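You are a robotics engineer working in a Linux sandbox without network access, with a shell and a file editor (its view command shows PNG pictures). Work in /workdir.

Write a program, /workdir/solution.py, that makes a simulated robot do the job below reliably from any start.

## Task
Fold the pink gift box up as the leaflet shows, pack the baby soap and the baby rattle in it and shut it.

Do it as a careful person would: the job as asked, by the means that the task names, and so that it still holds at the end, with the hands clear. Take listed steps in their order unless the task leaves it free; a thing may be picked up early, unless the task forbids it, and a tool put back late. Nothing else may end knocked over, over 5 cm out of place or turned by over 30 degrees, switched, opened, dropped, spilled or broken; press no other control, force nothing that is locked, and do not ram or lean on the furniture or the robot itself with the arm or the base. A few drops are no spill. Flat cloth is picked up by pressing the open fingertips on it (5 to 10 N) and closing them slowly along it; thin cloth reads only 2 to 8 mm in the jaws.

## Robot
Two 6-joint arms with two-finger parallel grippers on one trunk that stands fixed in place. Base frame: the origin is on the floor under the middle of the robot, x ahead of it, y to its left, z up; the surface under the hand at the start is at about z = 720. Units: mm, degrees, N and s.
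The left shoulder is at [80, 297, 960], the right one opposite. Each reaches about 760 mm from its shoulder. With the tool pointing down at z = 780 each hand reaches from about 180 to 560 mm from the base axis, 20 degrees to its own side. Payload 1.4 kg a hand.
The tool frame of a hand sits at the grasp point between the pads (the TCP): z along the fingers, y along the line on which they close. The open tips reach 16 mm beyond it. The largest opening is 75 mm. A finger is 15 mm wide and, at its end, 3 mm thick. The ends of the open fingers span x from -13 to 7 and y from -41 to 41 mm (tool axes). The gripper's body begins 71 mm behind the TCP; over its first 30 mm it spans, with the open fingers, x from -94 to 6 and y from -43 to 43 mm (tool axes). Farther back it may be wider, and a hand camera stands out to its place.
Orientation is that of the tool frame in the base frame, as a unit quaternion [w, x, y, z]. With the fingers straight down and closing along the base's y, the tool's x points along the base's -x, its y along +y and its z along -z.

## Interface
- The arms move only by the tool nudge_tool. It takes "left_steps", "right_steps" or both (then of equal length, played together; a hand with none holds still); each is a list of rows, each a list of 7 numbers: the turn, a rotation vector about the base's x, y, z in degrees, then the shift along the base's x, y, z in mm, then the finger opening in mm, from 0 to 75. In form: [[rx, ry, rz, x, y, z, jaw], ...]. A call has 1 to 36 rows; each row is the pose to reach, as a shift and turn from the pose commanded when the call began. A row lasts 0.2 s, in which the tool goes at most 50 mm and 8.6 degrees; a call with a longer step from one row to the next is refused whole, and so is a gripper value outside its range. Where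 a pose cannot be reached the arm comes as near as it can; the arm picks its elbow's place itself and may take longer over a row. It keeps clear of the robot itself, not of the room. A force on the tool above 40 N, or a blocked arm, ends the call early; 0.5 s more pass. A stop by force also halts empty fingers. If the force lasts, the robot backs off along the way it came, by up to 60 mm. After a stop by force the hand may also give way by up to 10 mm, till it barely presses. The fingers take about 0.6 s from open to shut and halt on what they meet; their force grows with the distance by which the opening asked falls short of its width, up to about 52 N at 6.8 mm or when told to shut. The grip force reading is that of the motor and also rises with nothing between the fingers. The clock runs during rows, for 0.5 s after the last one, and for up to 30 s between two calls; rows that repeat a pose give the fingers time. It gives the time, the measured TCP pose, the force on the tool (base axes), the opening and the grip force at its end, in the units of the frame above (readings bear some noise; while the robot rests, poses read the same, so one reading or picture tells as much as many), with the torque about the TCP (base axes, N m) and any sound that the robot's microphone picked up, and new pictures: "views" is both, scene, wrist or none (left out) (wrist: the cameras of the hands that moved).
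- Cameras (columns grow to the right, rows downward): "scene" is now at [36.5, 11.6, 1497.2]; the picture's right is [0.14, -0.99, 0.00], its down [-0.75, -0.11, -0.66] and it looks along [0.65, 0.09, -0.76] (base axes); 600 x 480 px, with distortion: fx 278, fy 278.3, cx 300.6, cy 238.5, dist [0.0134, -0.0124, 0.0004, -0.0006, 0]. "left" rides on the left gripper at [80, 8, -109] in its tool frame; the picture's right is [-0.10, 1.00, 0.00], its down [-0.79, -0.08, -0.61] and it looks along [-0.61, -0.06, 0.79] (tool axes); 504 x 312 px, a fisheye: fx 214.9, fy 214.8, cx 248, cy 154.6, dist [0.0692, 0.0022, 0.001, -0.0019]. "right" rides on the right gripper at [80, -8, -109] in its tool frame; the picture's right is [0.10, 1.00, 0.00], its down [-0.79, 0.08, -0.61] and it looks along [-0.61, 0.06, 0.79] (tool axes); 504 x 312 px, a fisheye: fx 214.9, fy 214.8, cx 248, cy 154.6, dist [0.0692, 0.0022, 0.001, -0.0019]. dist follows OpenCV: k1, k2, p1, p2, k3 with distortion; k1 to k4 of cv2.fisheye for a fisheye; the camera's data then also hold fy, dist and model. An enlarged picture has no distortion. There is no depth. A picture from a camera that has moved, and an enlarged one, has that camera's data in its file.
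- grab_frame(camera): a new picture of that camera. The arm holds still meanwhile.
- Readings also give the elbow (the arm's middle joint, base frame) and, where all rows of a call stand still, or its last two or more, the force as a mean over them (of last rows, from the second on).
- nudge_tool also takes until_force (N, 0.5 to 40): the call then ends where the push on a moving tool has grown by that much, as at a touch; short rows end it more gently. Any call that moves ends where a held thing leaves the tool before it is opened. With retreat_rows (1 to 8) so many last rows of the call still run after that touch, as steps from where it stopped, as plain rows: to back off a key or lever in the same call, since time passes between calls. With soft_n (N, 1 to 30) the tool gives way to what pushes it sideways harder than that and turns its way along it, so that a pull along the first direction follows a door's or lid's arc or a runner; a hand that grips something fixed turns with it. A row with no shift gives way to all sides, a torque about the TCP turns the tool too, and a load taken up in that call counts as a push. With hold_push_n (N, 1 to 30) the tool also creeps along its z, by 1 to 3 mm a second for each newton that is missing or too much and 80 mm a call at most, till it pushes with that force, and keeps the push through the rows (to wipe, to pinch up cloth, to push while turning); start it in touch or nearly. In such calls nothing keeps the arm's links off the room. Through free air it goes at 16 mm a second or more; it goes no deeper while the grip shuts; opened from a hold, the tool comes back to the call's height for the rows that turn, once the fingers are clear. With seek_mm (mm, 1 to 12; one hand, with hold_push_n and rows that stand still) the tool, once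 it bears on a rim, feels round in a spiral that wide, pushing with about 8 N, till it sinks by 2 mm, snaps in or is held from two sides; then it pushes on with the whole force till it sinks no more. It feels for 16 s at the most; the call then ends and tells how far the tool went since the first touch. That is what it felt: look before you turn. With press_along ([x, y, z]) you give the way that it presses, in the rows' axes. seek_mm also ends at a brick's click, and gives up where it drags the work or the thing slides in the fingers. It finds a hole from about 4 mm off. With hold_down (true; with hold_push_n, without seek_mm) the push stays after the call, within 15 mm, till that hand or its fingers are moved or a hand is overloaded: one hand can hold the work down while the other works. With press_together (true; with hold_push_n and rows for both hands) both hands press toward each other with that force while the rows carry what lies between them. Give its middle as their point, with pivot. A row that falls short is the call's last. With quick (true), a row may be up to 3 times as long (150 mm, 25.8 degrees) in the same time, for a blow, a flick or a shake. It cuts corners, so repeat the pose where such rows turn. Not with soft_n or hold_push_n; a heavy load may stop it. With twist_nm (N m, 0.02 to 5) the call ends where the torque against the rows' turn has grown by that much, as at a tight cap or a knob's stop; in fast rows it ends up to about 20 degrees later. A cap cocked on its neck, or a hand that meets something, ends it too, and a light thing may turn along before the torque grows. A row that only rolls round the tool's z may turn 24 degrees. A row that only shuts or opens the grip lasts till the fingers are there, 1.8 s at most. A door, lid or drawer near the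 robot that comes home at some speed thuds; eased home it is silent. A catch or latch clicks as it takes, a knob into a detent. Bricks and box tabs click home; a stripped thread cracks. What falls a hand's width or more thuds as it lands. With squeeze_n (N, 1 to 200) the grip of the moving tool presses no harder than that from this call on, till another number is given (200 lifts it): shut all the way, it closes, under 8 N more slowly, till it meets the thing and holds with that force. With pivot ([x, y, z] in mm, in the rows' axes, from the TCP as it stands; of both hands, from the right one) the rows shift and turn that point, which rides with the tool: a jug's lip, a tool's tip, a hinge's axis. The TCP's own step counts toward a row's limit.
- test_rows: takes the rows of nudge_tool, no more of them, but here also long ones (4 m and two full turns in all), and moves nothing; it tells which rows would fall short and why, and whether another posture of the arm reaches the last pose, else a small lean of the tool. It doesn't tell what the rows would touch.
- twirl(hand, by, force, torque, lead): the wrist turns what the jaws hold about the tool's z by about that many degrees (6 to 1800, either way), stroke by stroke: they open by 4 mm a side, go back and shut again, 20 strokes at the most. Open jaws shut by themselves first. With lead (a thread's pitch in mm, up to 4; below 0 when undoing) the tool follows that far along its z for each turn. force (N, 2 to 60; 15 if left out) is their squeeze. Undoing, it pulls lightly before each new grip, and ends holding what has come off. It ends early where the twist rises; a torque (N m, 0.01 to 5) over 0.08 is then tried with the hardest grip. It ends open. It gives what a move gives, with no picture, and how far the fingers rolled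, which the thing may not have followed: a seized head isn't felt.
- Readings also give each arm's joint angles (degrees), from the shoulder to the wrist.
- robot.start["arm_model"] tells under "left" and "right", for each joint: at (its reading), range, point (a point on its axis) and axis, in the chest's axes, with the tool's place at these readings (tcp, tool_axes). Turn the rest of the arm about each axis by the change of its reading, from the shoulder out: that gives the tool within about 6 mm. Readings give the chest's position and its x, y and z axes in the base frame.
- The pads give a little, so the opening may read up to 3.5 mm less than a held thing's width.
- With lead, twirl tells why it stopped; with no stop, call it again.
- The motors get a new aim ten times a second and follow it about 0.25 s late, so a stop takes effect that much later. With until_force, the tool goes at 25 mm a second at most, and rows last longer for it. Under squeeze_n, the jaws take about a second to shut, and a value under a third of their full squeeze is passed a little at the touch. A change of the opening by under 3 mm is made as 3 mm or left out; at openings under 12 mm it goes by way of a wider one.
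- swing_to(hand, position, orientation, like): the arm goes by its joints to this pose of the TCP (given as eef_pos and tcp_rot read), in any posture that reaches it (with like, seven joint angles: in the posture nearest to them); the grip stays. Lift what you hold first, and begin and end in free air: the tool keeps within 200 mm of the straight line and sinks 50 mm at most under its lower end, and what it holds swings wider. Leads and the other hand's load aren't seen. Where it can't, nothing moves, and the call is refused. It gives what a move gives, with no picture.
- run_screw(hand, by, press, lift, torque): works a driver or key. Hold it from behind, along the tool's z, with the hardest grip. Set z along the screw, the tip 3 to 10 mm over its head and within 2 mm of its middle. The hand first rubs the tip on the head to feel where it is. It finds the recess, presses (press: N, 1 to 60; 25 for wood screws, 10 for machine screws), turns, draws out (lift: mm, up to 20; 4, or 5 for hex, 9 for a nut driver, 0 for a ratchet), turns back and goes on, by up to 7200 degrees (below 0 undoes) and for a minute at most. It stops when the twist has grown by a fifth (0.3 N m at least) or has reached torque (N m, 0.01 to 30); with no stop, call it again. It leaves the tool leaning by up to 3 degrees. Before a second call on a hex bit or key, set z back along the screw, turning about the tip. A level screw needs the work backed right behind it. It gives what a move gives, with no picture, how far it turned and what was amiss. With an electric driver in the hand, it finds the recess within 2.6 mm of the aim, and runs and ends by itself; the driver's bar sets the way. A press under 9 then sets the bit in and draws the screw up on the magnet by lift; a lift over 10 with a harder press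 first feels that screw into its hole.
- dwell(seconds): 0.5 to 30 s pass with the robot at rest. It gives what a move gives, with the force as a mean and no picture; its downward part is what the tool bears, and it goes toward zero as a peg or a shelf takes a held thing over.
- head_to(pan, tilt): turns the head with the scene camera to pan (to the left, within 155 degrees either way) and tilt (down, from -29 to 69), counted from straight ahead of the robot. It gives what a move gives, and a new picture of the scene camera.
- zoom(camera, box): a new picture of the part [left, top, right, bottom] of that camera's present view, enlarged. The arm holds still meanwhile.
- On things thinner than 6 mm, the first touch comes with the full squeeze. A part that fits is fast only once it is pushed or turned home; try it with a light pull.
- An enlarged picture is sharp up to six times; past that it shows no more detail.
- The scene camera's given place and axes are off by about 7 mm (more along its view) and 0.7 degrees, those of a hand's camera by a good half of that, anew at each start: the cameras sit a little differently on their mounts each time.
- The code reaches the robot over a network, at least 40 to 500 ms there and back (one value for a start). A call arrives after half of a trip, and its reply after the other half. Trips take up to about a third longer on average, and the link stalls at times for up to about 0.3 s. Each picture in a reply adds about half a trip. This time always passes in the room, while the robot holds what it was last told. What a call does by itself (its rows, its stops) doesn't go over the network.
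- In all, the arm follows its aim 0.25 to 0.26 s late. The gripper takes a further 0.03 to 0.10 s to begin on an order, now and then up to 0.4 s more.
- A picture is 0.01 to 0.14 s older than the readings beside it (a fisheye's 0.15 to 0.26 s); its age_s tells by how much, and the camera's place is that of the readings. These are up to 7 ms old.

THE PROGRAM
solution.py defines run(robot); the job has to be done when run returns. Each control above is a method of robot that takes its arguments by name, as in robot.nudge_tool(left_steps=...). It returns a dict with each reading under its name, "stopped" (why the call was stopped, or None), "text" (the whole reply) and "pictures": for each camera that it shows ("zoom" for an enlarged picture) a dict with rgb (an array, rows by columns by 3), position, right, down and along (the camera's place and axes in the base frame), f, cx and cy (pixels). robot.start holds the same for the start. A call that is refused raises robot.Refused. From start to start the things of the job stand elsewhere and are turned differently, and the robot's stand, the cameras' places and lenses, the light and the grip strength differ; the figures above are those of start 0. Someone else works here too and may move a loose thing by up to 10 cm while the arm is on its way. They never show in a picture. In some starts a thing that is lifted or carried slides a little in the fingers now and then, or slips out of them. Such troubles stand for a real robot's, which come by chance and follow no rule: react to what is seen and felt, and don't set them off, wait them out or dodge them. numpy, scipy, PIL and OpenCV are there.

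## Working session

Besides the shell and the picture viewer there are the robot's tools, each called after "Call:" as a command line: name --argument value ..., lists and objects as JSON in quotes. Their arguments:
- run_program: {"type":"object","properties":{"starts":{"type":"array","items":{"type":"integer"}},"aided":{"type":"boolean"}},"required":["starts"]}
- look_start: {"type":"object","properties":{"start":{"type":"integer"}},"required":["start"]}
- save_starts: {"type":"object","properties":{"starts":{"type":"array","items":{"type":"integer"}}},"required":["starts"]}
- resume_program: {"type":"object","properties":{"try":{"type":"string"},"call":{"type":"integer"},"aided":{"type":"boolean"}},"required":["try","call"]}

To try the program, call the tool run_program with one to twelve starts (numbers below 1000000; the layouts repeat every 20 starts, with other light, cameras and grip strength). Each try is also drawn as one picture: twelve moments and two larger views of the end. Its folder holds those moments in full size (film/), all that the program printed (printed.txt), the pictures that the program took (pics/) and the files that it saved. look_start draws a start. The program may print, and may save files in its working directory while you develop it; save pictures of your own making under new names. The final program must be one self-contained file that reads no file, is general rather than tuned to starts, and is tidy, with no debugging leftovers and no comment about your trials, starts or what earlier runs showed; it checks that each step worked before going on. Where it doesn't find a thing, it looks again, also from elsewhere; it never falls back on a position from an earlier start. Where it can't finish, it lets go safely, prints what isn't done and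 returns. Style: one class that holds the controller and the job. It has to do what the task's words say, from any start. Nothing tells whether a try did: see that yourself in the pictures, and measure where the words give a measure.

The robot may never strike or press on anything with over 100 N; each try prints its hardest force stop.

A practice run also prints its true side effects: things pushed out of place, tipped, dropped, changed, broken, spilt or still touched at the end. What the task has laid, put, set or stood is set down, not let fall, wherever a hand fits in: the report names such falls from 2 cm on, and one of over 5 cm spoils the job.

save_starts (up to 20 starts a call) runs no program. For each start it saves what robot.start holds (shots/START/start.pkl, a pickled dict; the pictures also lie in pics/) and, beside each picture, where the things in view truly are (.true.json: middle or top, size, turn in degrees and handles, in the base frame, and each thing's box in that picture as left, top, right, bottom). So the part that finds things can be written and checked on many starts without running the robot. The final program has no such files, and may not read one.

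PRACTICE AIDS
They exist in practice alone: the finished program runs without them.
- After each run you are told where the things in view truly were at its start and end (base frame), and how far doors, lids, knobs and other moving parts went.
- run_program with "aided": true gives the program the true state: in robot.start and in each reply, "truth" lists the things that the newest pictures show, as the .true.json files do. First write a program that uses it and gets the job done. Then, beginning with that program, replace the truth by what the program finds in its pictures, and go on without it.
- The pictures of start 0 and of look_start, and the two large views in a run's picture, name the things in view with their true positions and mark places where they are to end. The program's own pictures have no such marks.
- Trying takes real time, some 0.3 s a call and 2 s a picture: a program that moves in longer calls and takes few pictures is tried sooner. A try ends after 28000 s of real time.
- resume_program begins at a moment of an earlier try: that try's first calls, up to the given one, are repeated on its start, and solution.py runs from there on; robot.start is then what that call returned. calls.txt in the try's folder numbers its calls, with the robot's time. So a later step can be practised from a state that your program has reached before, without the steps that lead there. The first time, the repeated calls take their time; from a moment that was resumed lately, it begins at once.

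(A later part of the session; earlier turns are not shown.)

```bash
cd /workdir && ls && wc -l src/*.py dev/j2.py && cat src/00_head.py
```

```text
__pycache__
b.sh
b2.sh
dev
pics
runs
shots
solution.py
src
start0
  367 src/00_head.py
  177 src/10_motion.py
  239 src/20_sight.py
  259 src/30_fold.py
   66 src/45_shut.py
   21 dev/j2.py
 1129 total
"""Fold the pink gift box, pack the baby soap and the baby rattle in it, and shut it.

Units are mm, degrees and N. The box frame lies on the table under the middle of the box's base:
y points to the lid, x to the side called right, z up. A panel's angle is 0 flat and 90 folded up.
The arms are soft, so each pose comes with the force the hand is to exert there, and the joints are
told to lead by just what that force takes.
"""
from functools import cache
from itertools import product
from types import SimpleNamespace

import cv2
import numpy as np
from scipy.optimize import least_squares
from scipy.spatial.transform import Rotation

TABLE = 720.0
UP = np.array([0.0, 0.0, 1.0])
ZERO = np.zeros(3)
TIP = np.array([0.0, 0.0, 16.0])
DOWN = np.diag([-1.0, 1.0, -1.0])
OPEN = 75.0
TIP_GAP = 1.2
SPAN = OPEN + TIP_GAP
FINGERTIPS = np.array([[5.5, -39.5, 15.6], [5.5, 39.5, 15.6]])

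# The arms, from the shoulder to the wrist.
JOINTS = [0, 1, 3, 4, 5, 6]
STIFFNESS = np.array([76, 76, 76, 9.2, 9.2, 9.2])       # N m / rad
GEAR_GIVE = np.array([0.04, 0.04, 0.04, 0.53, 0.53, 0.53])  # degrees / N m, hidden from the readings
BACKLASH = np.array([0.15, 0.09, 0.01, 0.08, 0.05, 0.05])  # degrees, hidden likewise
FRICTION = np.array([0.27, 1.22, 0.85, 0.65, 0.67, 0.58])  # degrees by which a moving joint trails
MOST_LEAD = np.array([9, 9, 9, 23.5, 23.5, 23.5])       # beyond this an arm counts as blocked
SAG = np.array([0, 1.8, 1.8, 3.1, 3.8, 0]) / 1000       # degrees / mm of the hand's lever arm
LEAN = np.array([0, -0.8, 0])                           # degrees by which a shoulder usually leans
TRUNK = 185.0                                           # nothing of a hand fits nearer than this

# Poses from which each hand looks at the flat blank: x, y to its own side, height, yaw, roll, pitch.
SURVEY = [(330, 110, 190, -20, 0, 0), (400, 150, 100, 0, 40, 0), (360, 130, 110, 10, 58, 10),
          (390, 80, 110, -55, 20, 10), (340, 110, 120, -95, -25, 0), (370, 100, 100, -80, 25, 0),
          (440, 120, 90, -125, 0, 10), (330, 40, 90, -45, -15, 15), (340, 30, 100, 50, 15, 20),
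          (420, 60, 130, 15, -10, 25), (350, 190, 90, -30, 0, 0)]

# Where both hands can do all the folds: the x, y and turn of the box frame.
WORKPLACE = np.array([375.0, 40.0, 180.0])

# Panels that one hand folds while it pins down their neighbour with one finger:
# a point on the crease, the way out from it, the panel's length, and which finger pins.
FOLDS = {'inner': ((0, -123.2), (0, -1), 54.5, -1), 'flap': ((0, 242.6), (0, 1), 43.6, 1),
         'right side': ((86.5, -45), (1, 0), 53.3, 1), 'left side': ((-86.5, -45), (-1, 0), 53.3, -1),
         'right wing': ((82, 195), (1, 0), 45.3, -1), 'left wing': ((-82, 195), (-1, 0), 45.3, 1)}

# The blank.
CARD = 3.0
PINK = 33.0


def sind(angle):
    return np.sin(np.radians(angle))


def cosd(angle):
    return np.cos(np.radians(angle))


def norm(vector):
    return float(np.linalg.norm(vector))


def unit(vector):
    return np.asarray(vector, float) / norm(vector)


def wrap(angle, period=360):
    return (angle + period / 2) % period - period / 2


def turn(x=0.0, y=0.0, z=0.0):
    """The rotation matrix of a rotation vector."""
    return cv2.Rodrigues(np.radians([float(x), float(y), float(z)]))[0]


def turn_of(matrix):
    return np.degrees(Rotation.from_matrix(matrix).as_rotvec())


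def squared_up(columns):
    left, _, right = np.linalg.svd(np.array(columns, float).T)
    return left @ right


def tool_axes(closing, pointing=-UP):
    closing, pointing = unit(closing), unit(pointing)
    return np.column_stack([np.cross(closing, pointing), closing, pointing])


def way(p, R, jaw, force=ZERO, at=TIP):
    """A pose of the tool, its opening, and the force it exerts at the tool point `at`."""
    return SimpleNamespace(p=np.array(p, float), R=R, jaw=jaw,
                           force=np.array(force, float), at=np.array(at, float))


def vary(old, shift=ZERO, **changes):
    return way(**{**vars(old), 'p': old.p + shift, **changes})


def pitched(pose, angle):
    """The pose tipped about the line through the fingertips."""
    R = pose.R @ turn(y=angle)
    return vary(pose, (pose.R - R) @ TIP, R=R)


def straddle(name, inset, roll, width, lift=0.0, squeeze=0.0, pin=0.0, press=0.0):
    """One fingertip `inset` inside a crease, the other `width` farther out and raised by `roll`.

    `pin` and `press` are the forces with which the inner and the outer one bear down.
    """
    crease, outward, _, finger = FOLDS[name]
    outward = np.array([*outward, 0])
    across = outward * cosd(roll) + UP * sind(roll)
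    inner = np.r_[crease, CARD + 3 * max(0, sind(roll)) + lift] - outward * inset
    R = tool_axes(-finger * across, across * across[2] - UP)
    at = TIP + [0, finger * width / 2 * (pin - press) / max(pin + press, 1e-6), 0]
    return way(inner + across * width / 2 - R @ TIP, R, width - TIP_GAP - squeeze, -UP * (pin + press), at)


def width_to_edge(name, inset, roll, angle):
    """The width at which the outer finger of a straddle meets the edge of a panel at this angle."""
    return inset * cosd(roll) + FOLDS[name][2] * cosd(angle - roll) + CARD / 2 * (sind(angle - roll) - sind(roll))


def profile(tip, lean, width, force=(0, 0), squeeze=0.0, at=1, end=1):
    """A hand at the box's front (end 1) or back (-1) that leans outward, its lower fingertip at `tip`.

    `tip` and `force` are given as (inward, up). The force acts at the lower tip (at 1) or the upper (-1).
    """
    across = np.array([0, end * cosd(lean), sind(lean)])
    R = tool_axes(-end * across, [0, end * sind(lean), -cosd(lean)])
    return way([0, end * tip[0], tip[1]] + across * width / 2 - R @ TIP, R, width - TIP_GAP - squeeze,
               [0, end * force[0], force[1]], TIP + [0, end * at * width / 2, 0])


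def heading(angle):
    return np.array([cosd(angle), sind(angle)])


def along_panels(*panels):
    """Follow panels, each as (angle, length), out from the front or back crease of the base.

    Gives the point reached, the direction of the last panel and its inward normal, as (inward, up).
    """
    point, total = np.array([-66.7, CARD / 2]), 0
    for angle, length in panels:
        total += angle
        point = point + length * heading(180 - total)
    return point, heading(180 - total), heading(90 - total)


def hull(pose):
    """Points that enclose the fingers, body, camera and wrist of a hand."""
    side = pose.jaw / 2
    half = [(6, side + 3, 16), (-6, side + 3, 16), (6, side + 7, -12), (-33, side + 5, -17),
            (6, side + 21, -45), (-55, side + 12, -40), (-95, 20, -52), (6, 45, -71), (-95, 45, -71),
            (100, 22, -104), (100, 22, -132), (-74, 30, -160)]
    return pose.p + np.array(half + [(x, -y, z) for x, y, z in half]) @ pose.R.T


def forward(hand, q):
    """The tool's pose, and a point on and the direction of each joint's axis."""
    R, shift, points, axes = np.eye(3), ZERO, [], []
    for point, axis, angle in zip(hand.points, hand.axes, q - hand.home):
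        points.append(R @ point + shift)
        axes.append(R @ axis)
        R = R @ turn(*axis * angle)
        shift = points[-1] - R @ point
    return R @ hand.tcp + shift, R @ hand.tool, np.array(points), np.array(axes)


def true_pose(hand, q, error=None):
    """Where the tool truly is at the readings q, by the joints' offsets and the shoulder's shift and lean."""
    offset, shift, lean = np.split(hand.error if error is None else error, [6, 9])
    p, R, points, axes = forward(hand, q)
    lever = (np.cross(p - R @ [44, 0, 90] - points, -UP) * axes).sum(1)
    p, R = forward(hand, q + offset + SAG * lever)[:2]
    lean = turn(*LEAN + lean)
    return lean @ (p - points[0]) + points[0] + shift, lean @ R


def inverse(hand, pose, q):
    """The readings, near q, at which the tool truly is at the pose; None if out of reach."""
    for _ in range(40):
        p, R = true_pose(hand, q)
        error = np.r_[pose.p - p, 200 * np.radians(turn_of(pose.R @ R.T))]
        if norm(error) < 0.1:
            break
        p, R, points, axes = forward(hand, q)
        J = np.r_[np.cross(axes, p - points).T, 200 * axes.T]
        step = np.degrees(np.linalg.solve(J.T @ J + 50 * np.eye(6), J.T @ error))
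        q = np.clip(q + step / max(1, abs(step).max() / 25), *hand.limits)
    return q if norm(error) < 1 else None


def mirrored(half):
    return half + [(-x, y) for x, y in half[::-1]]


def blank_panels():
    """Each panel's parent, a point on and the axis of its crease, its outline and its cut edges."""
    def panel(parent, pivot, axis, outline, cut):
        return SimpleNamespace(parent=parent, pivot=np.array([*pivot, CARD / 2]),
                               axis=np.array([*axis, 0.0]), outline=np.array(outline, float), cut=cut)

    def flipped(outline, sx, sy=1):
        return np.array(outline) * [sx, sy]

    side = [(86.5, -63.6), (139.8, -63.6), (139.8, 63.6), (86.5, 63.6)]
    ear = [(90, 63.4), (90, 122.4), (128, 122.4), (138, 103), (138, 63.4)]
    inner = [(83.3, -126.6), (80.6, -177.7), (65, -177.7), (63.5, -180.7), (31.5, -180.7), (30, -177.7)]
    wing = [(82.3, 125.7), (91.9, 127.4), (101.2, 133.3), (109.8, 143.3), (118.4, 156.5), (127.3, 174.5),
            (127.3, 217.4), (82.3, 235.2)]
    panels = {
        'base': panel(None, (0, 0), (0, 0), mirrored([(86.5, -66.7), (86.5, 66.7)]), []),
        'front': panel('base', (0, -66.7), (-1, 0),
                       mirrored([(86.6, -66.7), (88.2, -72), (88.2, -119.9)]), [1, 3]),
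        'top': panel('front', (0, -119.9), (-1, 0), mirrored([(83.6, -119.9), (83.3, -126.6)]), []),
        'inner': panel('top', (0, -126.6), (-1, 0), mirrored(inner), [0, 1, 3, 5, 7, 9, 10]),
        'back': panel('base', (0, 66.7), (1, 0), mirrored([(86.4, 66.7), (86.4, 119.8)]), [0, 2]),
        'lid': panel('back', (0, 119.8), (1, 0), mirrored([(82.3, 119.8), (82.3, 242.6)]), []),
        'flap': panel('lid', (0, 242.6), (1, 0), mirrored([(78, 242.6), (66.7, 286.2)]), [0, 1, 2]),
    }
    for hand, sx in (('right', 1), ('left', -1)):
        panels[f'{hand} side'] = panel('base', (86.5 * sx, 0), (0, -sx), flipped(side, sx), [1])
        panels[f'{hand} wing'] = panel('lid', (82 * sx, 0), (0, -sx), flipped(wing, sx), range(7))
        for end, sy in (('front', -1), ('back', 1)):
            panels[f'{hand} {end} ear'] = panel(f'{hand} side', (0, 63.4 * sy), (sy, 0),
                                                flipped(ear, sx, sy), range(4))
    return panels


def blank_edges():
    """Points along the panels' edges: panel number, place, direction, outward direction, cut or crease."""
    found = []
    for number, panel in enumerate(PANELS.values()):
        starts, ends = panel.outline, np.roll(panel.outline, -1, 0)
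        sense = np.sign(np.sum(starts[:, 0] * ends[:, 1] - starts[:, 1] * ends[:, 0]))
        for edge, (start, end) in enumerate(zip(starts, ends)):
            along, count = unit(end - start), max(1, int(norm(end - start) / 4))
            out = sense * along[::-1] * [1, -1]
            found += [[number, *(start + (end - start) * (k + 0.5) / count - 0.4 * out), *along, *out,
                       edge in panel.cut] for k in range(count)]
    return np.array(found)


def blank_masks():
    """Each panel drawn into a picture of the flat blank, one pixel a millimetre."""
    masks = np.zeros((len(PANELS), 600, 600), np.uint8)
    for mask, panel in zip(masks, PANELS.values()):
        cv2.fillPoly(mask, [np.round(panel.outline + 300).astype(np.int32)], 1)
    return masks.astype(bool)


def lineage(name):
    return [name] + lineage(PANELS[name].parent) if name else []


PANELS = blank_panels()
EDGES = blank_edges()
MASKS = blank_masks()
MOVES = np.array([[crease in lineage(name) for crease in PANELS] for name in PANELS])


def panel_frames(place, angles):
    """For each panel R and t that take a point of the flat blank to R @ point + t in the base frame."""
    frames = {None: (turn(z=place[2]), np.array([*place[:2], TABLE]))}
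    for name, panel in PANELS.items():
        R, t = frames[panel.parent]
        fold = turn(*panel.axis * angles[name])
        frames[name] = R @ fold, R @ (panel.pivot - fold @ panel.pivot) + t
    return tuple(np.array([frames[name][k] for name in PANELS]) for k in (0, 1))


def corners(frames):
    return [panel.outline @ R[:, :2].T + R[:, 2] * CARD / 2 + t
            for panel, R, t in zip(PANELS.values(), *frames)]


def first_hit(frames, eye, points):
    """Where the rays from the eye meet the card first: 1 at the points, infinite if they miss."""
    origins = np.einsum('ni,nij->nj', eye - frames[1], frames[0])[:, None]
    rays = (points - eye) @ frames[0]
    far = (CARD * (origins[..., 2] > CARD / 2) - origins[..., 2]) / (rays[..., 2] + 1e-9)
    cell = np.clip(origins + far[..., None] * rays + 300.5, 0, 599).astype(int)
    hit = MASKS[np.arange(len(PANELS))[:, None], cell[..., 1], cell[..., 0]] & (far > 0)
    return np.where(hit, far, np.inf).min(0)


def project(camera, points):
    x, y, z = np.moveaxis((points - camera.p) @ camera.R, -1, 0)
    lens = camera.lens
    if lens.get('model') == 'fisheye':
        radius = np.hypot(x, y) + 1e-9
        angle = np.arctan2(radius, z)
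        scale = angle * np.polyval([*lens['dist'][::-1], 1], angle ** 2) / radius
    else:
        k1, k2 = lens.get('dist', [0, 0])[:2]
        z = np.maximum(z, 1)
        scale = np.polyval([k2, k1, 1], np.minimum((x ** 2 + y ** 2) / z ** 2, 3)) / z
    return np.stack([lens['cx'] + lens['f'] * scale * x,
                     lens['cy'] + lens.get('fy', lens['f']) * scale * y], -1)


def sample(image, pixels, outside=0):
    """The image's values at an array of rows of pixel places."""
    return cv2.remap(image, pixels.astype(np.float32), None, cv2.INTER_LINEAR, borderValue=outside)


def table_grid(x_range, y_range, step, height=0.0):
    x, y = np.meshgrid(np.arange(*x_range, step), np.arange(*y_range, step), indexing='ij')
    return np.stack([x, y, np.full(x.shape, TABLE + height)], -1)


def visible_edges(camera, frames, wanted=slice(None)):
    """Cut edges and outlines in view: their points, panel numbers, pixels and outward normals there."""
    edges = EDGES[wanted]
    number = edges[:, 0].astype(int)
    R, t = frames[0][number], frames[1][number]
    upper = np.einsum('ni,ni->n', camera.p - t, R[:, :, 2]) > CARD / 2
    points = np.einsum('nij,nj->ni', R, np.c_[edges[:, 1:3], CARD * upper]) + t
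    along, out = (np.einsum('nij,nj->ni', R[:, :, :2], edges[:, k:k + 2]) for k in (3, 5))
    across = np.cross(along, points - camera.p)
    across *= (np.sign((across * out).sum(1)) / np.linalg.norm(across, axis=1))[:, None]
    pixels = project(camera, points)
    normals = (project(camera, points + along) - pixels)[:, ::-1] * [1, -1]
    normals /= np.linalg.norm(normals, axis=1)[:, None] + 1e-9
    normals *= np.sign(((project(camera, points + across) - pixels) * normals).sum(1))[:, None]
    seen = first_hit(frames, camera.p, points) > 1 - 4 / np.linalg.norm(points - camera.p, axis=1)
    seen &= (edges[:, 7] > 0) | np.isinf(first_hit(frames, camera.p, points + 2 * across))
    seen &= sample(camera.clear, pixels[None])[0] > 0.99
    return points[seen], number[seen], pixels[seen], normals[seen]


def edge_support(camera, frames, wanted):
    """How many of the wanted edge points have pink inside and less of it outside, less those that don't."""
    _, _, pixels, normals = visible_edges(camera, frames, wanted)
    if not len(pixels):
        return 0.0
    pink = sample(camera.pink, pixels[:, None] + normals[:, None] * np.arange(-3, 3.1)[:, None])
    fall = (pink[:, :-3] - pink[:, 3:]).max(1)
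    return float(np.sum(np.clip(fall / 20, 0, 1) * (pink.max(1) > 20) - 0.4))


def match_edges(camera, frames, reach):
    """Look across each edge, up to `reach` pixels, for the place where the pink ends."""
    points, number, pixels, normals = visible_edges(camera, frames)
    if not len(points):
        return points, number, pixels, normals, np.zeros(0, bool)
    steps = np.arange(-reach - 1.5, reach + 1.6, 0.5)
    probes = pixels[:, None] + normals[:, None] * steps[:, None]
    pink = sample(camera.pink, probes)
    fall = (pink[:, :-4] - pink[:, 4:]) * (sample(camera.clear, probes)[:, 2:-2] > 0.99)
    steps = steps[2:-2]
    best = np.clip((fall * (1 - 0.5 * (steps / (reach + 1)) ** 2)).argmax(1), 1, len(steps) - 2)
    before, peak, after = (fall[np.arange(len(best)), best + k] for k in (-1, 0, 1))
    shift = steps[best] + np.clip((before - after) / np.minimum(before - 2 * peak + after, -1e-6), -2, 2) / 4
    return points, number, pixels + normals * shift[:, None], normals, (peak > 10) & (before * after > 0)
```

```bash
cd /workdir && cat src/10_motion.py
```

```text
class GiftBoxJob:
    """The controller of both arms, what it knows of the table, and the steps of the job."""

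    def __init__(self, robot):
        self.robot = robot
        self.reply = robot.start
        self.left, self.right = self.hands = self.new_hand('left', 1), self.new_hand('right', -1)
        self.head_turn, self.head_shift = np.eye(3), ZERO
        self.place = None
        self.angles = dict.fromkeys(PANELS, 0.0)
        self.heard = ''

    # Moving the arms

    def new_hand(self, name, side):
        model, chest = self.robot.start['arm_model'][name], np.array([0, 0, 960.0])
        home, limits, points, axes = (np.array(model[key], float)[JOINTS]
                                      for key in ('at', 'range', 'point', 'axis'))
        hand = SimpleNamespace(
            name=name, side=side, home=home, limits=limits.T + [[1], [-1]], points=points + chest,
            axes=axes / np.linalg.norm(axes, axis=1)[:, None], tcp=model['tcp'] + chest,
            tool=squared_up(model['tool_axes']), error=np.zeros(12), lag=np.zeros(6),
            q=home, sent=home, aim=(home, OPEN), adrift=True, views=[], tips=[])
        p, R = forward(hand, home)[:2]
        picture = self.robot.start['pictures'][name]
        hand.mount = hand.given_mount = (
            R.T @ (picture['position'] - p),
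            R.T @ squared_up([picture[key] for key in ('right', 'down', 'along')]))
        hand.way = way(*true_pose(hand, home), OPEN)
        return hand

    def readings(self, hand):
        return np.array(self.reply[hand.name + '_joint angles'])[JOINTS]

    def opening(self, hand):
        return self.reply[hand.name + '_opening']

    def felt_joints(self, hand):
        """The readings, less what the gears give under load."""
        q = self.readings(hand)
        lead = hand.sent - q
        torque = np.radians(lead - np.clip(lead, -FRICTION, FRICTION)) * STIFFNESS
        return q - GEAR_GIVE * torque - BACKLASH * np.clip(lead / FRICTION, -1, 1)

    def felt_pose(self, hand):
        return true_pose(hand, self.felt_joints(hand))

    @staticmethod
    def joints_for(hand, pose, q):
        """The readings for a pose; at the end of a joint's range the hand tips about its fingertips."""
        for pitch in sorted(range(-21, 22, 3), key=abs):
            found = inverse(hand, pitched(pose, pitch), q)
            if found is not None:
                return found
        raise RuntimeError(f'the {hand.name} hand cannot reach {np.round(pose.p)}')

    def line(self, hand, poses, speed=6, turning=4):
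        """Straight stretches through the poses, at so many mm and degrees a row."""
        q, start, path = hand.q, hand.way, []
        for end in poses:
            change = turn_of(end.R @ start.R.T)
            count = int(np.ceil(max(1, norm(end.p - start.p) / speed, norm(change) / turning,
                                    norm(end.force - start.force) / 4, abs(end.jaw - start.jaw) / 20)))
            for k in np.arange(1, count + 1) / count:
                blend = {key: value + (vars(end)[key] - value) * k for key, value in vars(start).items()}
                pose = way(**{**blend, 'R': turn(*change * k) @ start.R})
                q = self.joints_for(hand, pose, q)
                path.append((q, pose))
            start = end
        return path

    @staticmethod
    def command(hand, q, pose):
        """What to tell the joints so that they get to q against their friction and exert the force."""
        p, R, points, axes = forward(hand, q)
        lead = np.degrees(np.cross(axes, p + R @ pose.at - points) @ pose.force / 1000 / STIFFNESS)
        hand.lag = np.clip(hand.lag + 12 * (q - hand.q), -FRICTION, FRICTION)
        hand.q, hand.way = q, pose
        hand.aim = q + hand.lag * (1 + BACKLASH / FRICTION) + lead / max(1, abs(lead / MOST_LEAD).max()), pose.jaw
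        return hand.aim

    def short_rows(self, aims):
        """The aims, with more put between them wherever a row would be too long."""
        hands = [hand for hand in self.hands if hand.name in aims[0]]
        last, rows = {hand.name: hand.sent for hand in hands}, []
        for aim in aims:
            count = 1
            for hand in hands:
                start, end = forward(hand, last[hand.name]), forward(hand, aim[hand.name][0])
                count = max(count, norm(end[0] - start[0]) / 45, norm(turn_of(end[1] @ start[1].T)) / 7.8)
            count = int(np.ceil(count))
            rows += [{name: (last[name] + (q - last[name]) * k / count, jaw)
                      for name, (q, jaw) in aim.items()} for k in range(1, count + 1)]
            last = {name: q for name, (q, _) in aim.items()}
        return rows

    def send(self, rows, options):
        steps = {}
        for hand in self.hands:
            if hand.name in rows[0]:
                p0, R0 = forward(hand, hand.sent)[:2]
                steps[hand.name + '_steps'] = listed = []
                for hand.sent, jaw in (row[hand.name] for row in rows):
                    p, R = forward(hand, hand.sent)[:2]
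                    listed.append(np.r_[turn_of(R @ R0.T), p - p0, np.clip(jaw, 0, OPEN)].tolist())
        self.reply = self.robot.nudge_tool(**steps, **options)
        self.heard += str(self.reply.get('heard') or '')

    def play(self, *paths, **options):
        """Run paths, each given as (hand, path), side by side; go on after a harmless stop."""
        aims = {hand.name: [self.command(hand, *step) for step in path] for hand, path in paths}
        todo = [{name: steps[min(k, len(steps) - 1)] for name, steps in aims.items()}
                for k in range(max(map(len, aims.values())))]
        stops = 0
        while todo:
            rows = self.short_rows(todo)
            self.send(rows[:36], options)
            todo, stopped = rows[36:], self.reply['stopped']
            if not stopped and 'out of reach' not in self.reply['text']:
                continue
            for hand in self.hands:
                hand.sent, hand.adrift = self.readings(hand), True
            stops += 1
            if stops > 3 or not stopped or not ('held thing' in stopped or 'blocked' in stopped):
                raise RuntimeError(stopped or 'a hand fell short of its way')
            row = int(stopped.split('row ')[1].split()[0])
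            todo = [{**{hand.name: hand.aim for hand in self.hands}, **aim} for aim in rows[row - 1:]]

    def go(self, hand, poses, speed=6, turning=4, **options):
        self.play((hand, self.line(hand, poses, speed, turning)), **options)

    def placed(self, pose, place=None):
        """A pose of the box frame in the base frame."""
        x, y, yaw = self.place if place is None else place
        R = turn(z=yaw)
        return vary(pose, p=R @ pose.p + [x, y, TABLE], R=R @ pose.R, force=R @ pose.force)

    def work(self, hand, poses, speed=6, turning=4, **options):
        """Go through poses of the box frame."""
        self.go(hand, [self.placed(pose) for pose in poses], speed, turning, **options)

    def fingertip(self, hand, finger):
        """Where the tip of the finger on the tool's plus or minus y side is in the box frame."""
        p, R = self.felt_pose(hand)
        tip = p + R @ (TIP + [0, finger * (self.opening(hand) + TIP_GAP) / 2, 0])
        return (tip - [*self.place[:2], TABLE]) @ turn(z=self.place[2])

    @staticmethod
    def can_reach(hand, poses):
        return all(hull(pose)[:, 0].min() > TRUNK and inverse(hand, pose, hand.home) is not None
                   for pose in poses)

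    def wait(self, seconds):
        self.reply = self.robot.dwell(seconds=seconds)
        self.heard += str(self.reply.get('heard') or '')

    def swing(self, hand, pose):
        """Go by the joints through free air; after a stop, first pin down the commanded pose anew."""
        if hand.adrift:
            p, R = forward(hand, hand.sent)[:2]
            self.reply = self.robot.swing_to(
                hand=hand.name, position=p.tolist(), like=np.insert(hand.sent, 2, 0).tolist(),
                orientation=np.roll(Rotation.from_matrix(R).as_quat(), 1).tolist())
            hand.adrift = False
        q = self.joints_for(hand, pose, hand.q)
        count = int(np.ceil(max(1, abs(q - hand.q).max() / 5)))
        floor, path = min(hull(end)[:, 2].min() for end in (hand.way, pose)), []
        for step in np.linspace(hand.q, q, count + 1)[1:]:
            between = way(*true_pose(hand, step), pose.jaw)
            sunk = floor - hull(between)[:, 2].min()
            raised = inverse(hand, vary(between, UP * sunk), step) if sunk > 1 else None
            path.append((step if raised is None else raised, pose))
        self.play((hand, path))

    def park(self, hand):
        self.swing(hand, way([300, 380 * hand.side, 930], DOWN, OPEN))
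```

```bash
cd /workdir && cat src/30_fold.py src/45_shut.py dev/j2.py
```

```text
    # Holding and moving the box

    def hover(self, hand, pose):
        """Swing to a pose of the box frame, and make sure from there that the box still lies as it did."""
        self.swing(hand, self.placed(pose))
        place = self.place
        self.look(hand)
        if abs(wrap(self.place - place)).max() > 15:
            raise RuntimeError('the box has been moved')

    def rise(self, hand, height=80):
        """Take the load off the hand and lift it."""
        unloaded = vary(hand.way, force=ZERO)
        self.go(hand, [unloaded, vary(unloaded, UP * height)], speed=15)

    def hold(self, hand, spot, R, jaw, force):
        """Press the card to the table."""
        pose = way(np.r_[spot, CARD] - R @ TIP, R, jaw)
        self.hover(hand, vary(pose, UP * 80))
        self.work(hand, [vary(pose, UP * 10)], speed=15)
        self.work(hand, [pose, vary(pose, force=-UP * force)], speed=3)

    def drag_box(self, goal):
        """Press on the box's base with both fingertips, slide it to the goal and turn it there."""
        R, jaw = tool_axes([0, -1, 0]), OPEN if self.angles['front'] < 45 else 56
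        places = self.place, np.r_[goal[:2], self.place[2]], goal
        for hand, spot in product(self.hands, [(0, 0), (-40, 0), (40, 0), (40, -20), (40, 20)]):
            pose = way(np.r_[spot, CARD] - R @ TIP, R, jaw, -UP * 20)
            if self.can_reach(hand, [self.placed(vary(pose, UP * lift), place)
                                     for place in places[::2] for lift in (0, 80)]):
                break
        else:
            raise RuntimeError('no hand can reach the box')
        self.hold(hand, spot, R, jaw, 15)
        start, end = hand.way, self.placed(pose, goal)
        if norm(end.p - start.p) > 8:
            pull = 6 * unit(end.p - start.p)
            slid = vary(start, p=end.p + pull, force=start.force + pull)
            self.go(hand, [vary(start, force=slid.force), slid, slid, vary(end, R=start.R)])
        self.go(hand, [end] * 3, turning=2)
        self.place = goal
        self.rise(hand)
        self.park(hand)
        self.look(slack=8)

    # Folding a panel with one hand

    def land(self, hand, name):
        """Set the open fingers down astride the crease and the panel; gives the inner one's inset."""
        inset = min(64, SPAN - 4 - width_to_edge(name, 0, 0, self.angles[name]))
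        self.work(hand, [straddle(name, inset, -2.2, SPAN, lift=10)], speed=20)
        self.work(hand, [straddle(name, inset, -2.2, SPAN), straddle(name, inset, -2.2, SPAN, pin=21, press=6)], 3.4)
        return inset

    def pinch_up(self, hand, name, bend, seconds):
        """Pinch a nearly flat panel's edge and roll the hand to lift it; push on to `bend` once under it."""
        start, length, top = self.angles[name], FOLDS[name][2], 36
        edge = width_to_edge(name, 0, 0, start)
        inset = self.land(hand, name)
        self.work(hand, [straddle(name, inset, -2.2, inset + edge, squeeze=squeeze, pin=21, press=6)
                         for squeeze in (4, 9, 9)], squeeze_n=13 if start < 6 else 10)
        inset, poses = self.opening(hand) + TIP_GAP - edge, []
        for roll in np.linspace(-2.2, top, 11)[1:]:
            slope = np.degrees(np.arcsin(min(0.707, sind(start + 2) + inset * sind(roll) / length)))
            poses.append(straddle(name, inset, roll, width_to_edge(name, inset, roll, roll + slope),
                                  squeeze=8, pin=27 - 4 * roll / top))
        self.work(hand, poses)
        if start > 10 and self.opening(hand) < poses[-1].jaw + 3:
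            self.work(hand, [straddle(name, inset, top, width_to_edge(name, inset, top, bend), pin=23, press=3)], 4)
            if seconds:
                self.wait(seconds)
        self.work(hand, [straddle(name, inset, top, self.opening(hand) + TIP_GAP, pin=22),
                         straddle(name, inset, top - 8, SPAN, pin=19), straddle(name, inset, 8, SPAN, pin=17),
                         straddle(name, inset, 8, SPAN), straddle(name, inset, 8, SPAN, lift=8)], 8, 6)

    def sweep_over(self, hand, name, bend, seconds, most_press):
        """Push a raised panel over to `bend` and hold it; tells whether the fingers' span allowed that."""
        start, top = self.angles[name], 38
        inset = self.land(hand, name)
        in_full = inset > FOLDS[name][2] + 2 or bend < 127
        if not in_full:
            bend, seconds = min(bend, 145 if inset > 44 else 126), 0
        poses = []
        for k in np.linspace(0, 1, 9):
            roll = top * max(0, (k - 0.25) / 0.75)
            angle = start + (min(bend, 90 + top) - start) * k
            poses.append(straddle(name, inset, roll, width_to_edge(name, inset, roll, angle), pin=22, press=4 * k))
        lever, over = inset * sind(top) + 1, []
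        for angle in np.linspace(134, bend, 2 + int((bend - 136) / 6)) if bend > 134 else []:
            press = min(most_press, 8 + (angle - 134) * 0.67)
            x, z = lever * heading(angle) + CARD / 2 * heading(angle - 90) + [inset, -2.5]
            pose = straddle(name, inset, np.degrees(np.arctan2(z, x)), np.hypot(x, z), pin=27 - press, press=press)
            over.append(vary(pose, force=pose.force - 0.1 * press * np.r_[FOLDS[name][1], 0]))
        self.work(hand, poses + over + (poses + over)[-1:], squeeze_n=25)
        if seconds:
            self.wait(seconds)
        self.work(hand, over[-2::-1][::2] + poses[:1:-2] + [straddle(name, inset, 0, SPAN, pin=19),
                  straddle(name, inset, 0, SPAN), straddle(name, inset, 0, SPAN, lift=8)], 10, 6)
        return in_full

    def fold_up(self, hand, name, goal, bend, seconds=0, most_press=0):
        """Fold a panel, stage by stage, till it stays at the goal's angle or more."""
        ears = [other for other, panel in PANELS.items() if panel.parent == name]
        self.hover(hand, straddle(name, 20, -2.2, SPAN, lift=80))
        for _ in range(7):
            start = self.angles[name]
            if start >= goal:
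                break
            if start < 32:
                self.pinch_up(hand, name, min(bend, 124), seconds * (bend < 124))
            elif self.sweep_over(hand, name, bend, seconds, most_press):
                bend, most_press = bend + 4, most_press + 2.5
            unsure = dict.fromkeys(ears * (start > 55), (-50, 5))
            self.look(hand, {name: (start - 10, min(start + 70, 110)), **unsure})
        self.rise(hand, 72)

    # Folding the ears

    def fork_ear(self, hand, side, end):
        """Take an ear loosely between the fingers and swing it far past square."""
        name = f'{side} {end} ear'
        sx, sy = (1 if side == 'right' else -1), (1 if end == 'back' else -1)
        lever, skew = (36, 32) if sx > 0 else (45, 0)
        lean = cosd(self.angles[f'{side} side'])

        def fork(angle, jaw, lift=0):
            along = -sx * np.array([-sx * sind(max(angle, skew)), sy * cosd(max(angle, skew)), 0])
            R = tool_axes(np.cross(-UP, along))
            tips = [sx * (86.5 + 42 * lean - lever * sind(angle)), sy * (63.4 + lever * cosd(angle)),
                    34 + lift + lever * sind(angle) * lean]
            return way(tips - R @ TIP, R, jaw)

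        start, bend, back = self.angles[name], 163, 87
        self.hover(hand, fork(start, 44, 55))
        start = self.angles[name]
        self.work(hand, [fork(start, 44, 55), fork(start, 44)], speed=12)
        start = max(start, skew)
        self.work(hand, [fork(start, 6)] * 2)
        self.work(hand, [fork(angle, 6) for angle in np.linspace(start, bend, 10)] + [fork(bend, 6)] * 8, turning=7.5)
        self.work(hand, [fork(angle, 6) for angle in np.linspace(bend, back, 6)]
                  + [fork(back, 26), fork(back, 26, 55)], 12, 7.5)
        self.look(hand, {name: (40, 115)})

    def fold_ears(self, hand, end):
        """Fold in both ears at one end, while the other hand holds the box."""
        for side in ('right', 'left'):
            for _ in range(3):
                if self.angles[f'{side} {end} ear'] < 82:
                    self.fork_ear(hand, side, end)
        self.park(hand)

    # Folding the front wall

    def push_over(self):
        """Wedge a finger under the inner wall, stand it up with the front wall and tip it over the ears."""
        hand, top, inner = self.left, self.angles['top'], self.angles['inner']

        def push(front, top, inner, overlap, force):
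            edge, along, normal = along_panels((front, 53.2), (top, 6.7), (inner, 51.1))
            if front + top + inner < 45:
                along, normal = heading(135), heading(45)
            return profile(np.maximum(edge - overlap * along - 2 * normal, [-np.inf, 5]), 45, 46.2, force * normal)

        edge = along_panels((self.angles['front'], 53.2), (top, 6.7), (inner, 51.1))[0][0]
        self.hover(hand, profile((edge - 25, 70), 45, 46.2))
        self.work(hand, [profile((edge - 15, 7), 45, 46.2)], speed=15)
        self.work(hand, [profile((edge - 5, 5), 45, 46.2), push(0, top, inner, 12, 0.5)], speed=4)
        self.work(hand, [push(front, top, inner, overlap, force)
                         for front, overlap, force in ((8, 14, 2), (16, 17, 2.5), (30, 22, 3))])
        self.work(hand, [push(front, top, inner, 26, 3.3) for front in (45, 60, 75, 90)])
        self.work(hand, [push(90, angle, inner, 26, 9) for angle in np.linspace(top, 90, 7)])
        self.work(hand, [push(90, 90, inner + 15, 26, 9)] * 6)
        self.work(hand, [push(front, angle, inner, 26, force) for front, angle, force
                         in ((90, 70, 5), (90, 45, 2), (70, 45, 1), (45, 45, 0), (30, 45, 0))], speed=10)

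    def roll_over(self):
        """Stand the front wall up, draw the inner wall down against it and push its tabs home."""
        hand = self.left

        def astride(inner_tip, height, force, squeeze=0):
            y, z = np.subtract(inner_tip, (-68.2, height))
            return profile((-68.2, height), np.degrees(np.arctan2(z, y)), np.hypot(y, z), force, squeeze,
                           at=int(height > 35))

        self.work(hand, [profile((-140, 60), 45, SPAN)], speed=15)
        self.work(hand, [profile(tip, 45, SPAN, force) for tip, force in (
            ((-118, 22), (0, 0)), ((-100, 24), (2, 1)), ((-92, 29), (3, 2)), ((-80, 36), (5, 2)), ((-69, 40), (7, 0)))])
        self.work(hand, [astride((-26, 72), 36, (6.5, 0)), astride((-27, 57), 36, (4, -3))], squeeze_n=45)
        self.work(hand, [astride((-27, 43), 34, (3, -5)), astride((-30, 26), 26, (3, -6))])
        self.work(hand, [astride((-34, 20), 20, (3, -3))] * 2 + [astride((-45, 20), 20, (2, 0))] * 2)
        self.heard = ''
        for squeeze in (20, 24, 30):
            self.work(hand, [astride((-58, 22), 22, (1, 0), 9)] * 5, squeeze_n=squeeze)
            self.work(hand, [astride((-58, 18), 18, (1, -18), 9)] * 2)
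            self.work(hand, [astride((-58, 14), 14, (1, -30), 9)] * 2)
            self.work(hand, [astride((-58, 12), 12, (1, 0), 9)] * 2)
            self.work(hand, [astride((-53, 10), 10, (0, 0), -4)] * 2 + [astride((-53, 22), 22, (0, 0), -4)] * 2)
            if 'click' in self.heard:
                break
        self.rise(hand, 70)

    # Raising the back wall and the lid

    def lift_lid(self):
        """Take the lid by its flap and lift it, so that a finger fits under it afterwards."""
        hand, flap = self.right, self.angles['flap']

        def grip(back, width, lift=0, force=0):
            lean = max(-18, 90 - back - flap)
            point, _, normal = along_panels((back, 175.9), (90 - back - lean, 22 + lift))
            return profile(point - normal * width / 2, lean, width, force * heading(90 - back), at=0, end=-1)

        start = self.angles['back']
        self.hover(hand, grip(start, 35, 45))
        self.work(hand, [grip(start, 35), grip(start, 2.4), grip(start, 2.4)], speed=12, squeeze_n=25)
        self.work(hand, [grip(back, 2.4, force=0.7 + back / 90) for back in np.r_[np.linspace(start, 50, 6), [50] * 3]],
                  16, 6)
        self.work(hand, [grip(35, 2.4), grip(20, 2.4), grip(20, 35), grip(20, 35, 45)], 16, 6)
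        self.work(hand, [profile((-290, 140), 20, 5.2, end=-1)], speed=20)
        self.look(hand, {'back': (0, 45)})

    def raise_back(self):
        """Wedge the fingers under the lid and push it up till the back wall meets the ears."""
        hand, start, lid = self.right, self.angles['back'], self.angles['lid']

        def fingers(upper_tip, force):
            return profile(upper_tip - 5.2 * heading(55), 55, 5.2, force, at=0, end=-1)

        def wedge(back, overlap, force, gap=0):
            tip = along_panels((back, 53.1), (lid, 122.8))[0] - overlap * heading(126) - 3 * heading(36) - [gap, 0]
            return fingers(np.maximum(tip, [-np.inf, 8.5]), force * heading(36))

        def push(back, force, bent=0, gap=0):
            point, _, normal = along_panels((back, 53.1), (lid + bent, 85))
            return fingers(point - normal * (3 + gap), force * normal)

        self.swing(hand, self.placed(vary(wedge(start, 16, 0, 45), UP * 50)))
        self.work(hand, [wedge(start, 16, 0, 25), wedge(start, 16, 0)], speed=8)
        self.work(hand, [wedge(start + 6, 20, 1), wedge(start + 14, 26, 1.4), wedge(max(40, start + 20), 33, 1.6),
                         wedge(max(54, start + 25), 33, 1.8)], speed=8)
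        self.work(hand, [push(back, 2.2) for back in (65, 75, 85, 90)] + [push(90, 2.6, bent=8)], speed=10)
        self.wait(5)
        self.work(hand, [push(80, 1.5), push(65, 0.5), push(54, 0), push(44, 0, gap=50)], speed=12)

    def clamp_front(self):
        """Grip the front wall and bear down, against the tipping that raising the lid brings."""
        def astride(height, width, **more):
            return profile((-63.3 - width / 2, height), 0, width, **more)

        self.hover(self.left, astride(85, 36))
        self.work(self.left, [astride(22, 36)], speed=15)
        self.work(self.left, [astride(22, 10, squeeze=9)] * 2, squeeze_n=40)
        self.work(self.left, [vary(astride(22, 10, squeeze=9, force=(0, -10)), at=TIP - [0, 45, 0])])

    def unclamp(self, hand):
        unloaded = vary(hand.way, force=ZERO)
        self.go(hand, [unloaded, unloaded, vary(unloaded, jaw=36)])
        self.rise(hand, 70)

    # Shutting the lid

    @staticmethod
    def on_lid(back, lid, along, press=0.0, drag=0.0, at=-1.0, gap=0.0, heel=0.0):
        """The open right hand with its front fingertip `along` the lid and the other raised by `heel`."""
        point, outward, normal = along_panels((back, 53.1), (lid, along))
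        lean = min(55, 180 - back - lid - heel)
        return profile(point - normal * (2 + gap) - SPAN * heading(lean), lean, SPAN,
                       press * normal + drag * outward, at=at, end=-1)

    def lower_lid(self):
        """With the left hand as a stop at the front wall, push the lid over till its wings are in."""
        left, right, lid = self.left, self.right, self.angles['lid']
        stop = profile((-71, 45.5), 62, 14, at=-1)
        self.hover(left, vary(stop, [0, -35, 45]))
        self.work(left, [vary(stop, [0, -20, 6])], speed=15)
        self.work(left, [vary(stop, UP * 6)] * 2 + [stop, vary(stop, force=[0, 4, -22])], speed=3)
        self.swing(right, self.placed(self.on_lid(54, lid, 72, gap=45)))
        self.work(right, [self.on_lid(54, lid, 72)], speed=12)
        self.work(left, [vary(stop, force=[0, 7, -22])])
        self.work(right, [self.on_lid(back, max(lid, bent), 72, press, heel=4)
                          for back, bent, press in ((65, 5, 1), (75, 10, 1.5), (85, 16, 2), (90, 22, 2.4))])
        self.work(right, [self.on_lid(90, angle, 66.5 + angle / 4, 3, 1, heel=4) for angle in (30, 40, 50, 58)])
        _, y, z = self.fingertip(right, -1)
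        along = 81 + np.clip(8 - (66.7 - y) * sind(58) - (z - 54.7) * cosd(58), -5, 15)
        self.work(right, [self.on_lid(90, 60, along, 3, 1, heel=heel) for heel in (4, 0)])
        self.work(right, [self.on_lid(90, 60, along, 6, at=0), self.pin_lid(60, 0)])
        self.angles.update(back=90, lid=60)
        self.work(left, [vary(stop, force=[0, 4, -12]), stop, vary(stop, [0, -45, 12]), vary(stop, [0, -50, 55])], 12)

    def pin_lid(self, lid, flap):
        """The right hand pins the box at the lid's hinge, the harder the farther the flap is bent."""
        press = np.interp(flap, [80, 104], [9, 19])
        return self.on_lid(90, lid, 84, press, np.interp(flap, [80, 104], [-2, -1]), 1 - 4.4 / press)

    def tuck_flap(self):
        """Bend the flap under with the left hand while the right lowers it past the front wall."""
        left, right, rest, lean = self.left, self.right, self.angles['flap'], 62

        def tuck(lid, flap, gap=0, share=1.0):
            point, _, normal = (v * [-1, 1] for v in along_panels((90, 53.1), (lid, 122.8), (flap, 36)))
            slope, ahead = lid + flap - 90, np.interp(flap, [rest, 80, 95, 104], [5, 14, 10, 0])
            force = share * 0.17 * np.clip(flap - rest, 0, 0.4 * flap + 9) / cosd(ahead) * heading(slope + ahead - 90)
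            tip = point - 3 * normal - np.interp(slope - lean, [-8, 8], [0, 5.2]) * heading(lean)
            return profile(tip - gap * heading(lean - 90), lean, 5.2, force, at=0)

        def together(tucks, pins):
            self.play((left, self.line(left, map(self.placed, tucks), 99, 99)),
                      (right, self.line(right, map(self.placed, pins), 99, 99)))

        self.work(left, [vary(tuck(60, rest, 20), UP * 10), vary(tuck(60, rest), UP * 4)], speed=12)
        for low, high in ((rest, 75), (75, 90), (90, 104)):
            flaps = np.linspace(low, high, 6)[1:]
            together([tuck(60, flap) for flap in flaps], [self.pin_lid(60, flap) for flap in flaps])
        for lids in np.split(np.linspace(61.5, 72, 8), 2):
            together([tuck(lid, 104.5) for lid in lids], [self.pin_lid(lid, 104) for lid in lids])
        together([tuck(72, 100, 3, share) for share in (0.7, 0.4, 0.1)]
                 + [vary(tuck(72, 100, gap, 0), UP * gap * 0.4) for gap in (12, 25, 45)],
                 [self.pin_lid(74, flap) for flap in (98, 90, 80, 80, 80, 80)])
        self.angles.update(lid=74, flap=98)

    def press_lid(self):
        self.work(self.right, [self.on_lid(90, lid, 84, 11, at=0) for lid in (78, 84, 90, 90)])
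        self.work(self.right, [self.on_lid(90, 90, 84), self.on_lid(90, 90, 84, gap=70)], speed=10)
        self.angles.update(lid=90, flap=90)

def job(s,r):
    trace(s,r); L,R=s.hands
    def centre():
        for _ in range(3):
            if abs(wrap(s.place-WORKPLACE)/[12,12,4]).max()>1: s.drag_box(WORKPLACE)
    s.calibrate_scene(); s.calibrate(4); centre()
    s.calibrate(11); s.look()
    s.fold_up(L,'inner',7,124)
    for n in('right side','left side'): s.fold_up(L,n,88,158,6,17)
    s.hold(L,(20,-86),turn(x=20)@tool_axes([0,-1,0]),4,18); s.fold_ears(R,'back'); s.rise(L); s.park(L)
    s.hold(R,(0,200),tool_axes([0,-1,0]),75,16); s.fold_ears(L,'front'); s.rise(R); s.park(R); s.look()
    s.hold(R,(11,22),turn(z=14)@tool_axes([-1,0,0])@turn(y=28),4,20)
    s.push_over(); s.roll_over(); s.rise(R); s.park(R); s.park(L)
    if 'click' not in s.heard: raise RuntimeError('no click')
    s.angles.update(front=90,top=82,inner=98); s.angles.update({n:90 for n in PANELS if 'side' in n or 'front ear' in n}); s.look(); centre()
    for n in('right wing','left wing'): s.fold_up(R,n,88,158,5,10)
    s.fold_up(R,'flap',55,107,7); s.park(R); s.look(); centre()
    s.clamp_front(); s.lift_lid(); s.raise_back(); s.unclamp(L); s.park(L); s.park(R); s.look(None,{'back':(25,65)})
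    s.lower_lid(); s.look(L,{'flap':(40,80)}); s.tuck_flap(); s.look(L,{'flap':(50,110)})
    if r.true.get('flap',99)>90: s.press_lid()
    s.park(L); s.park(R); s.look(); s.wait(10); s.look()
```

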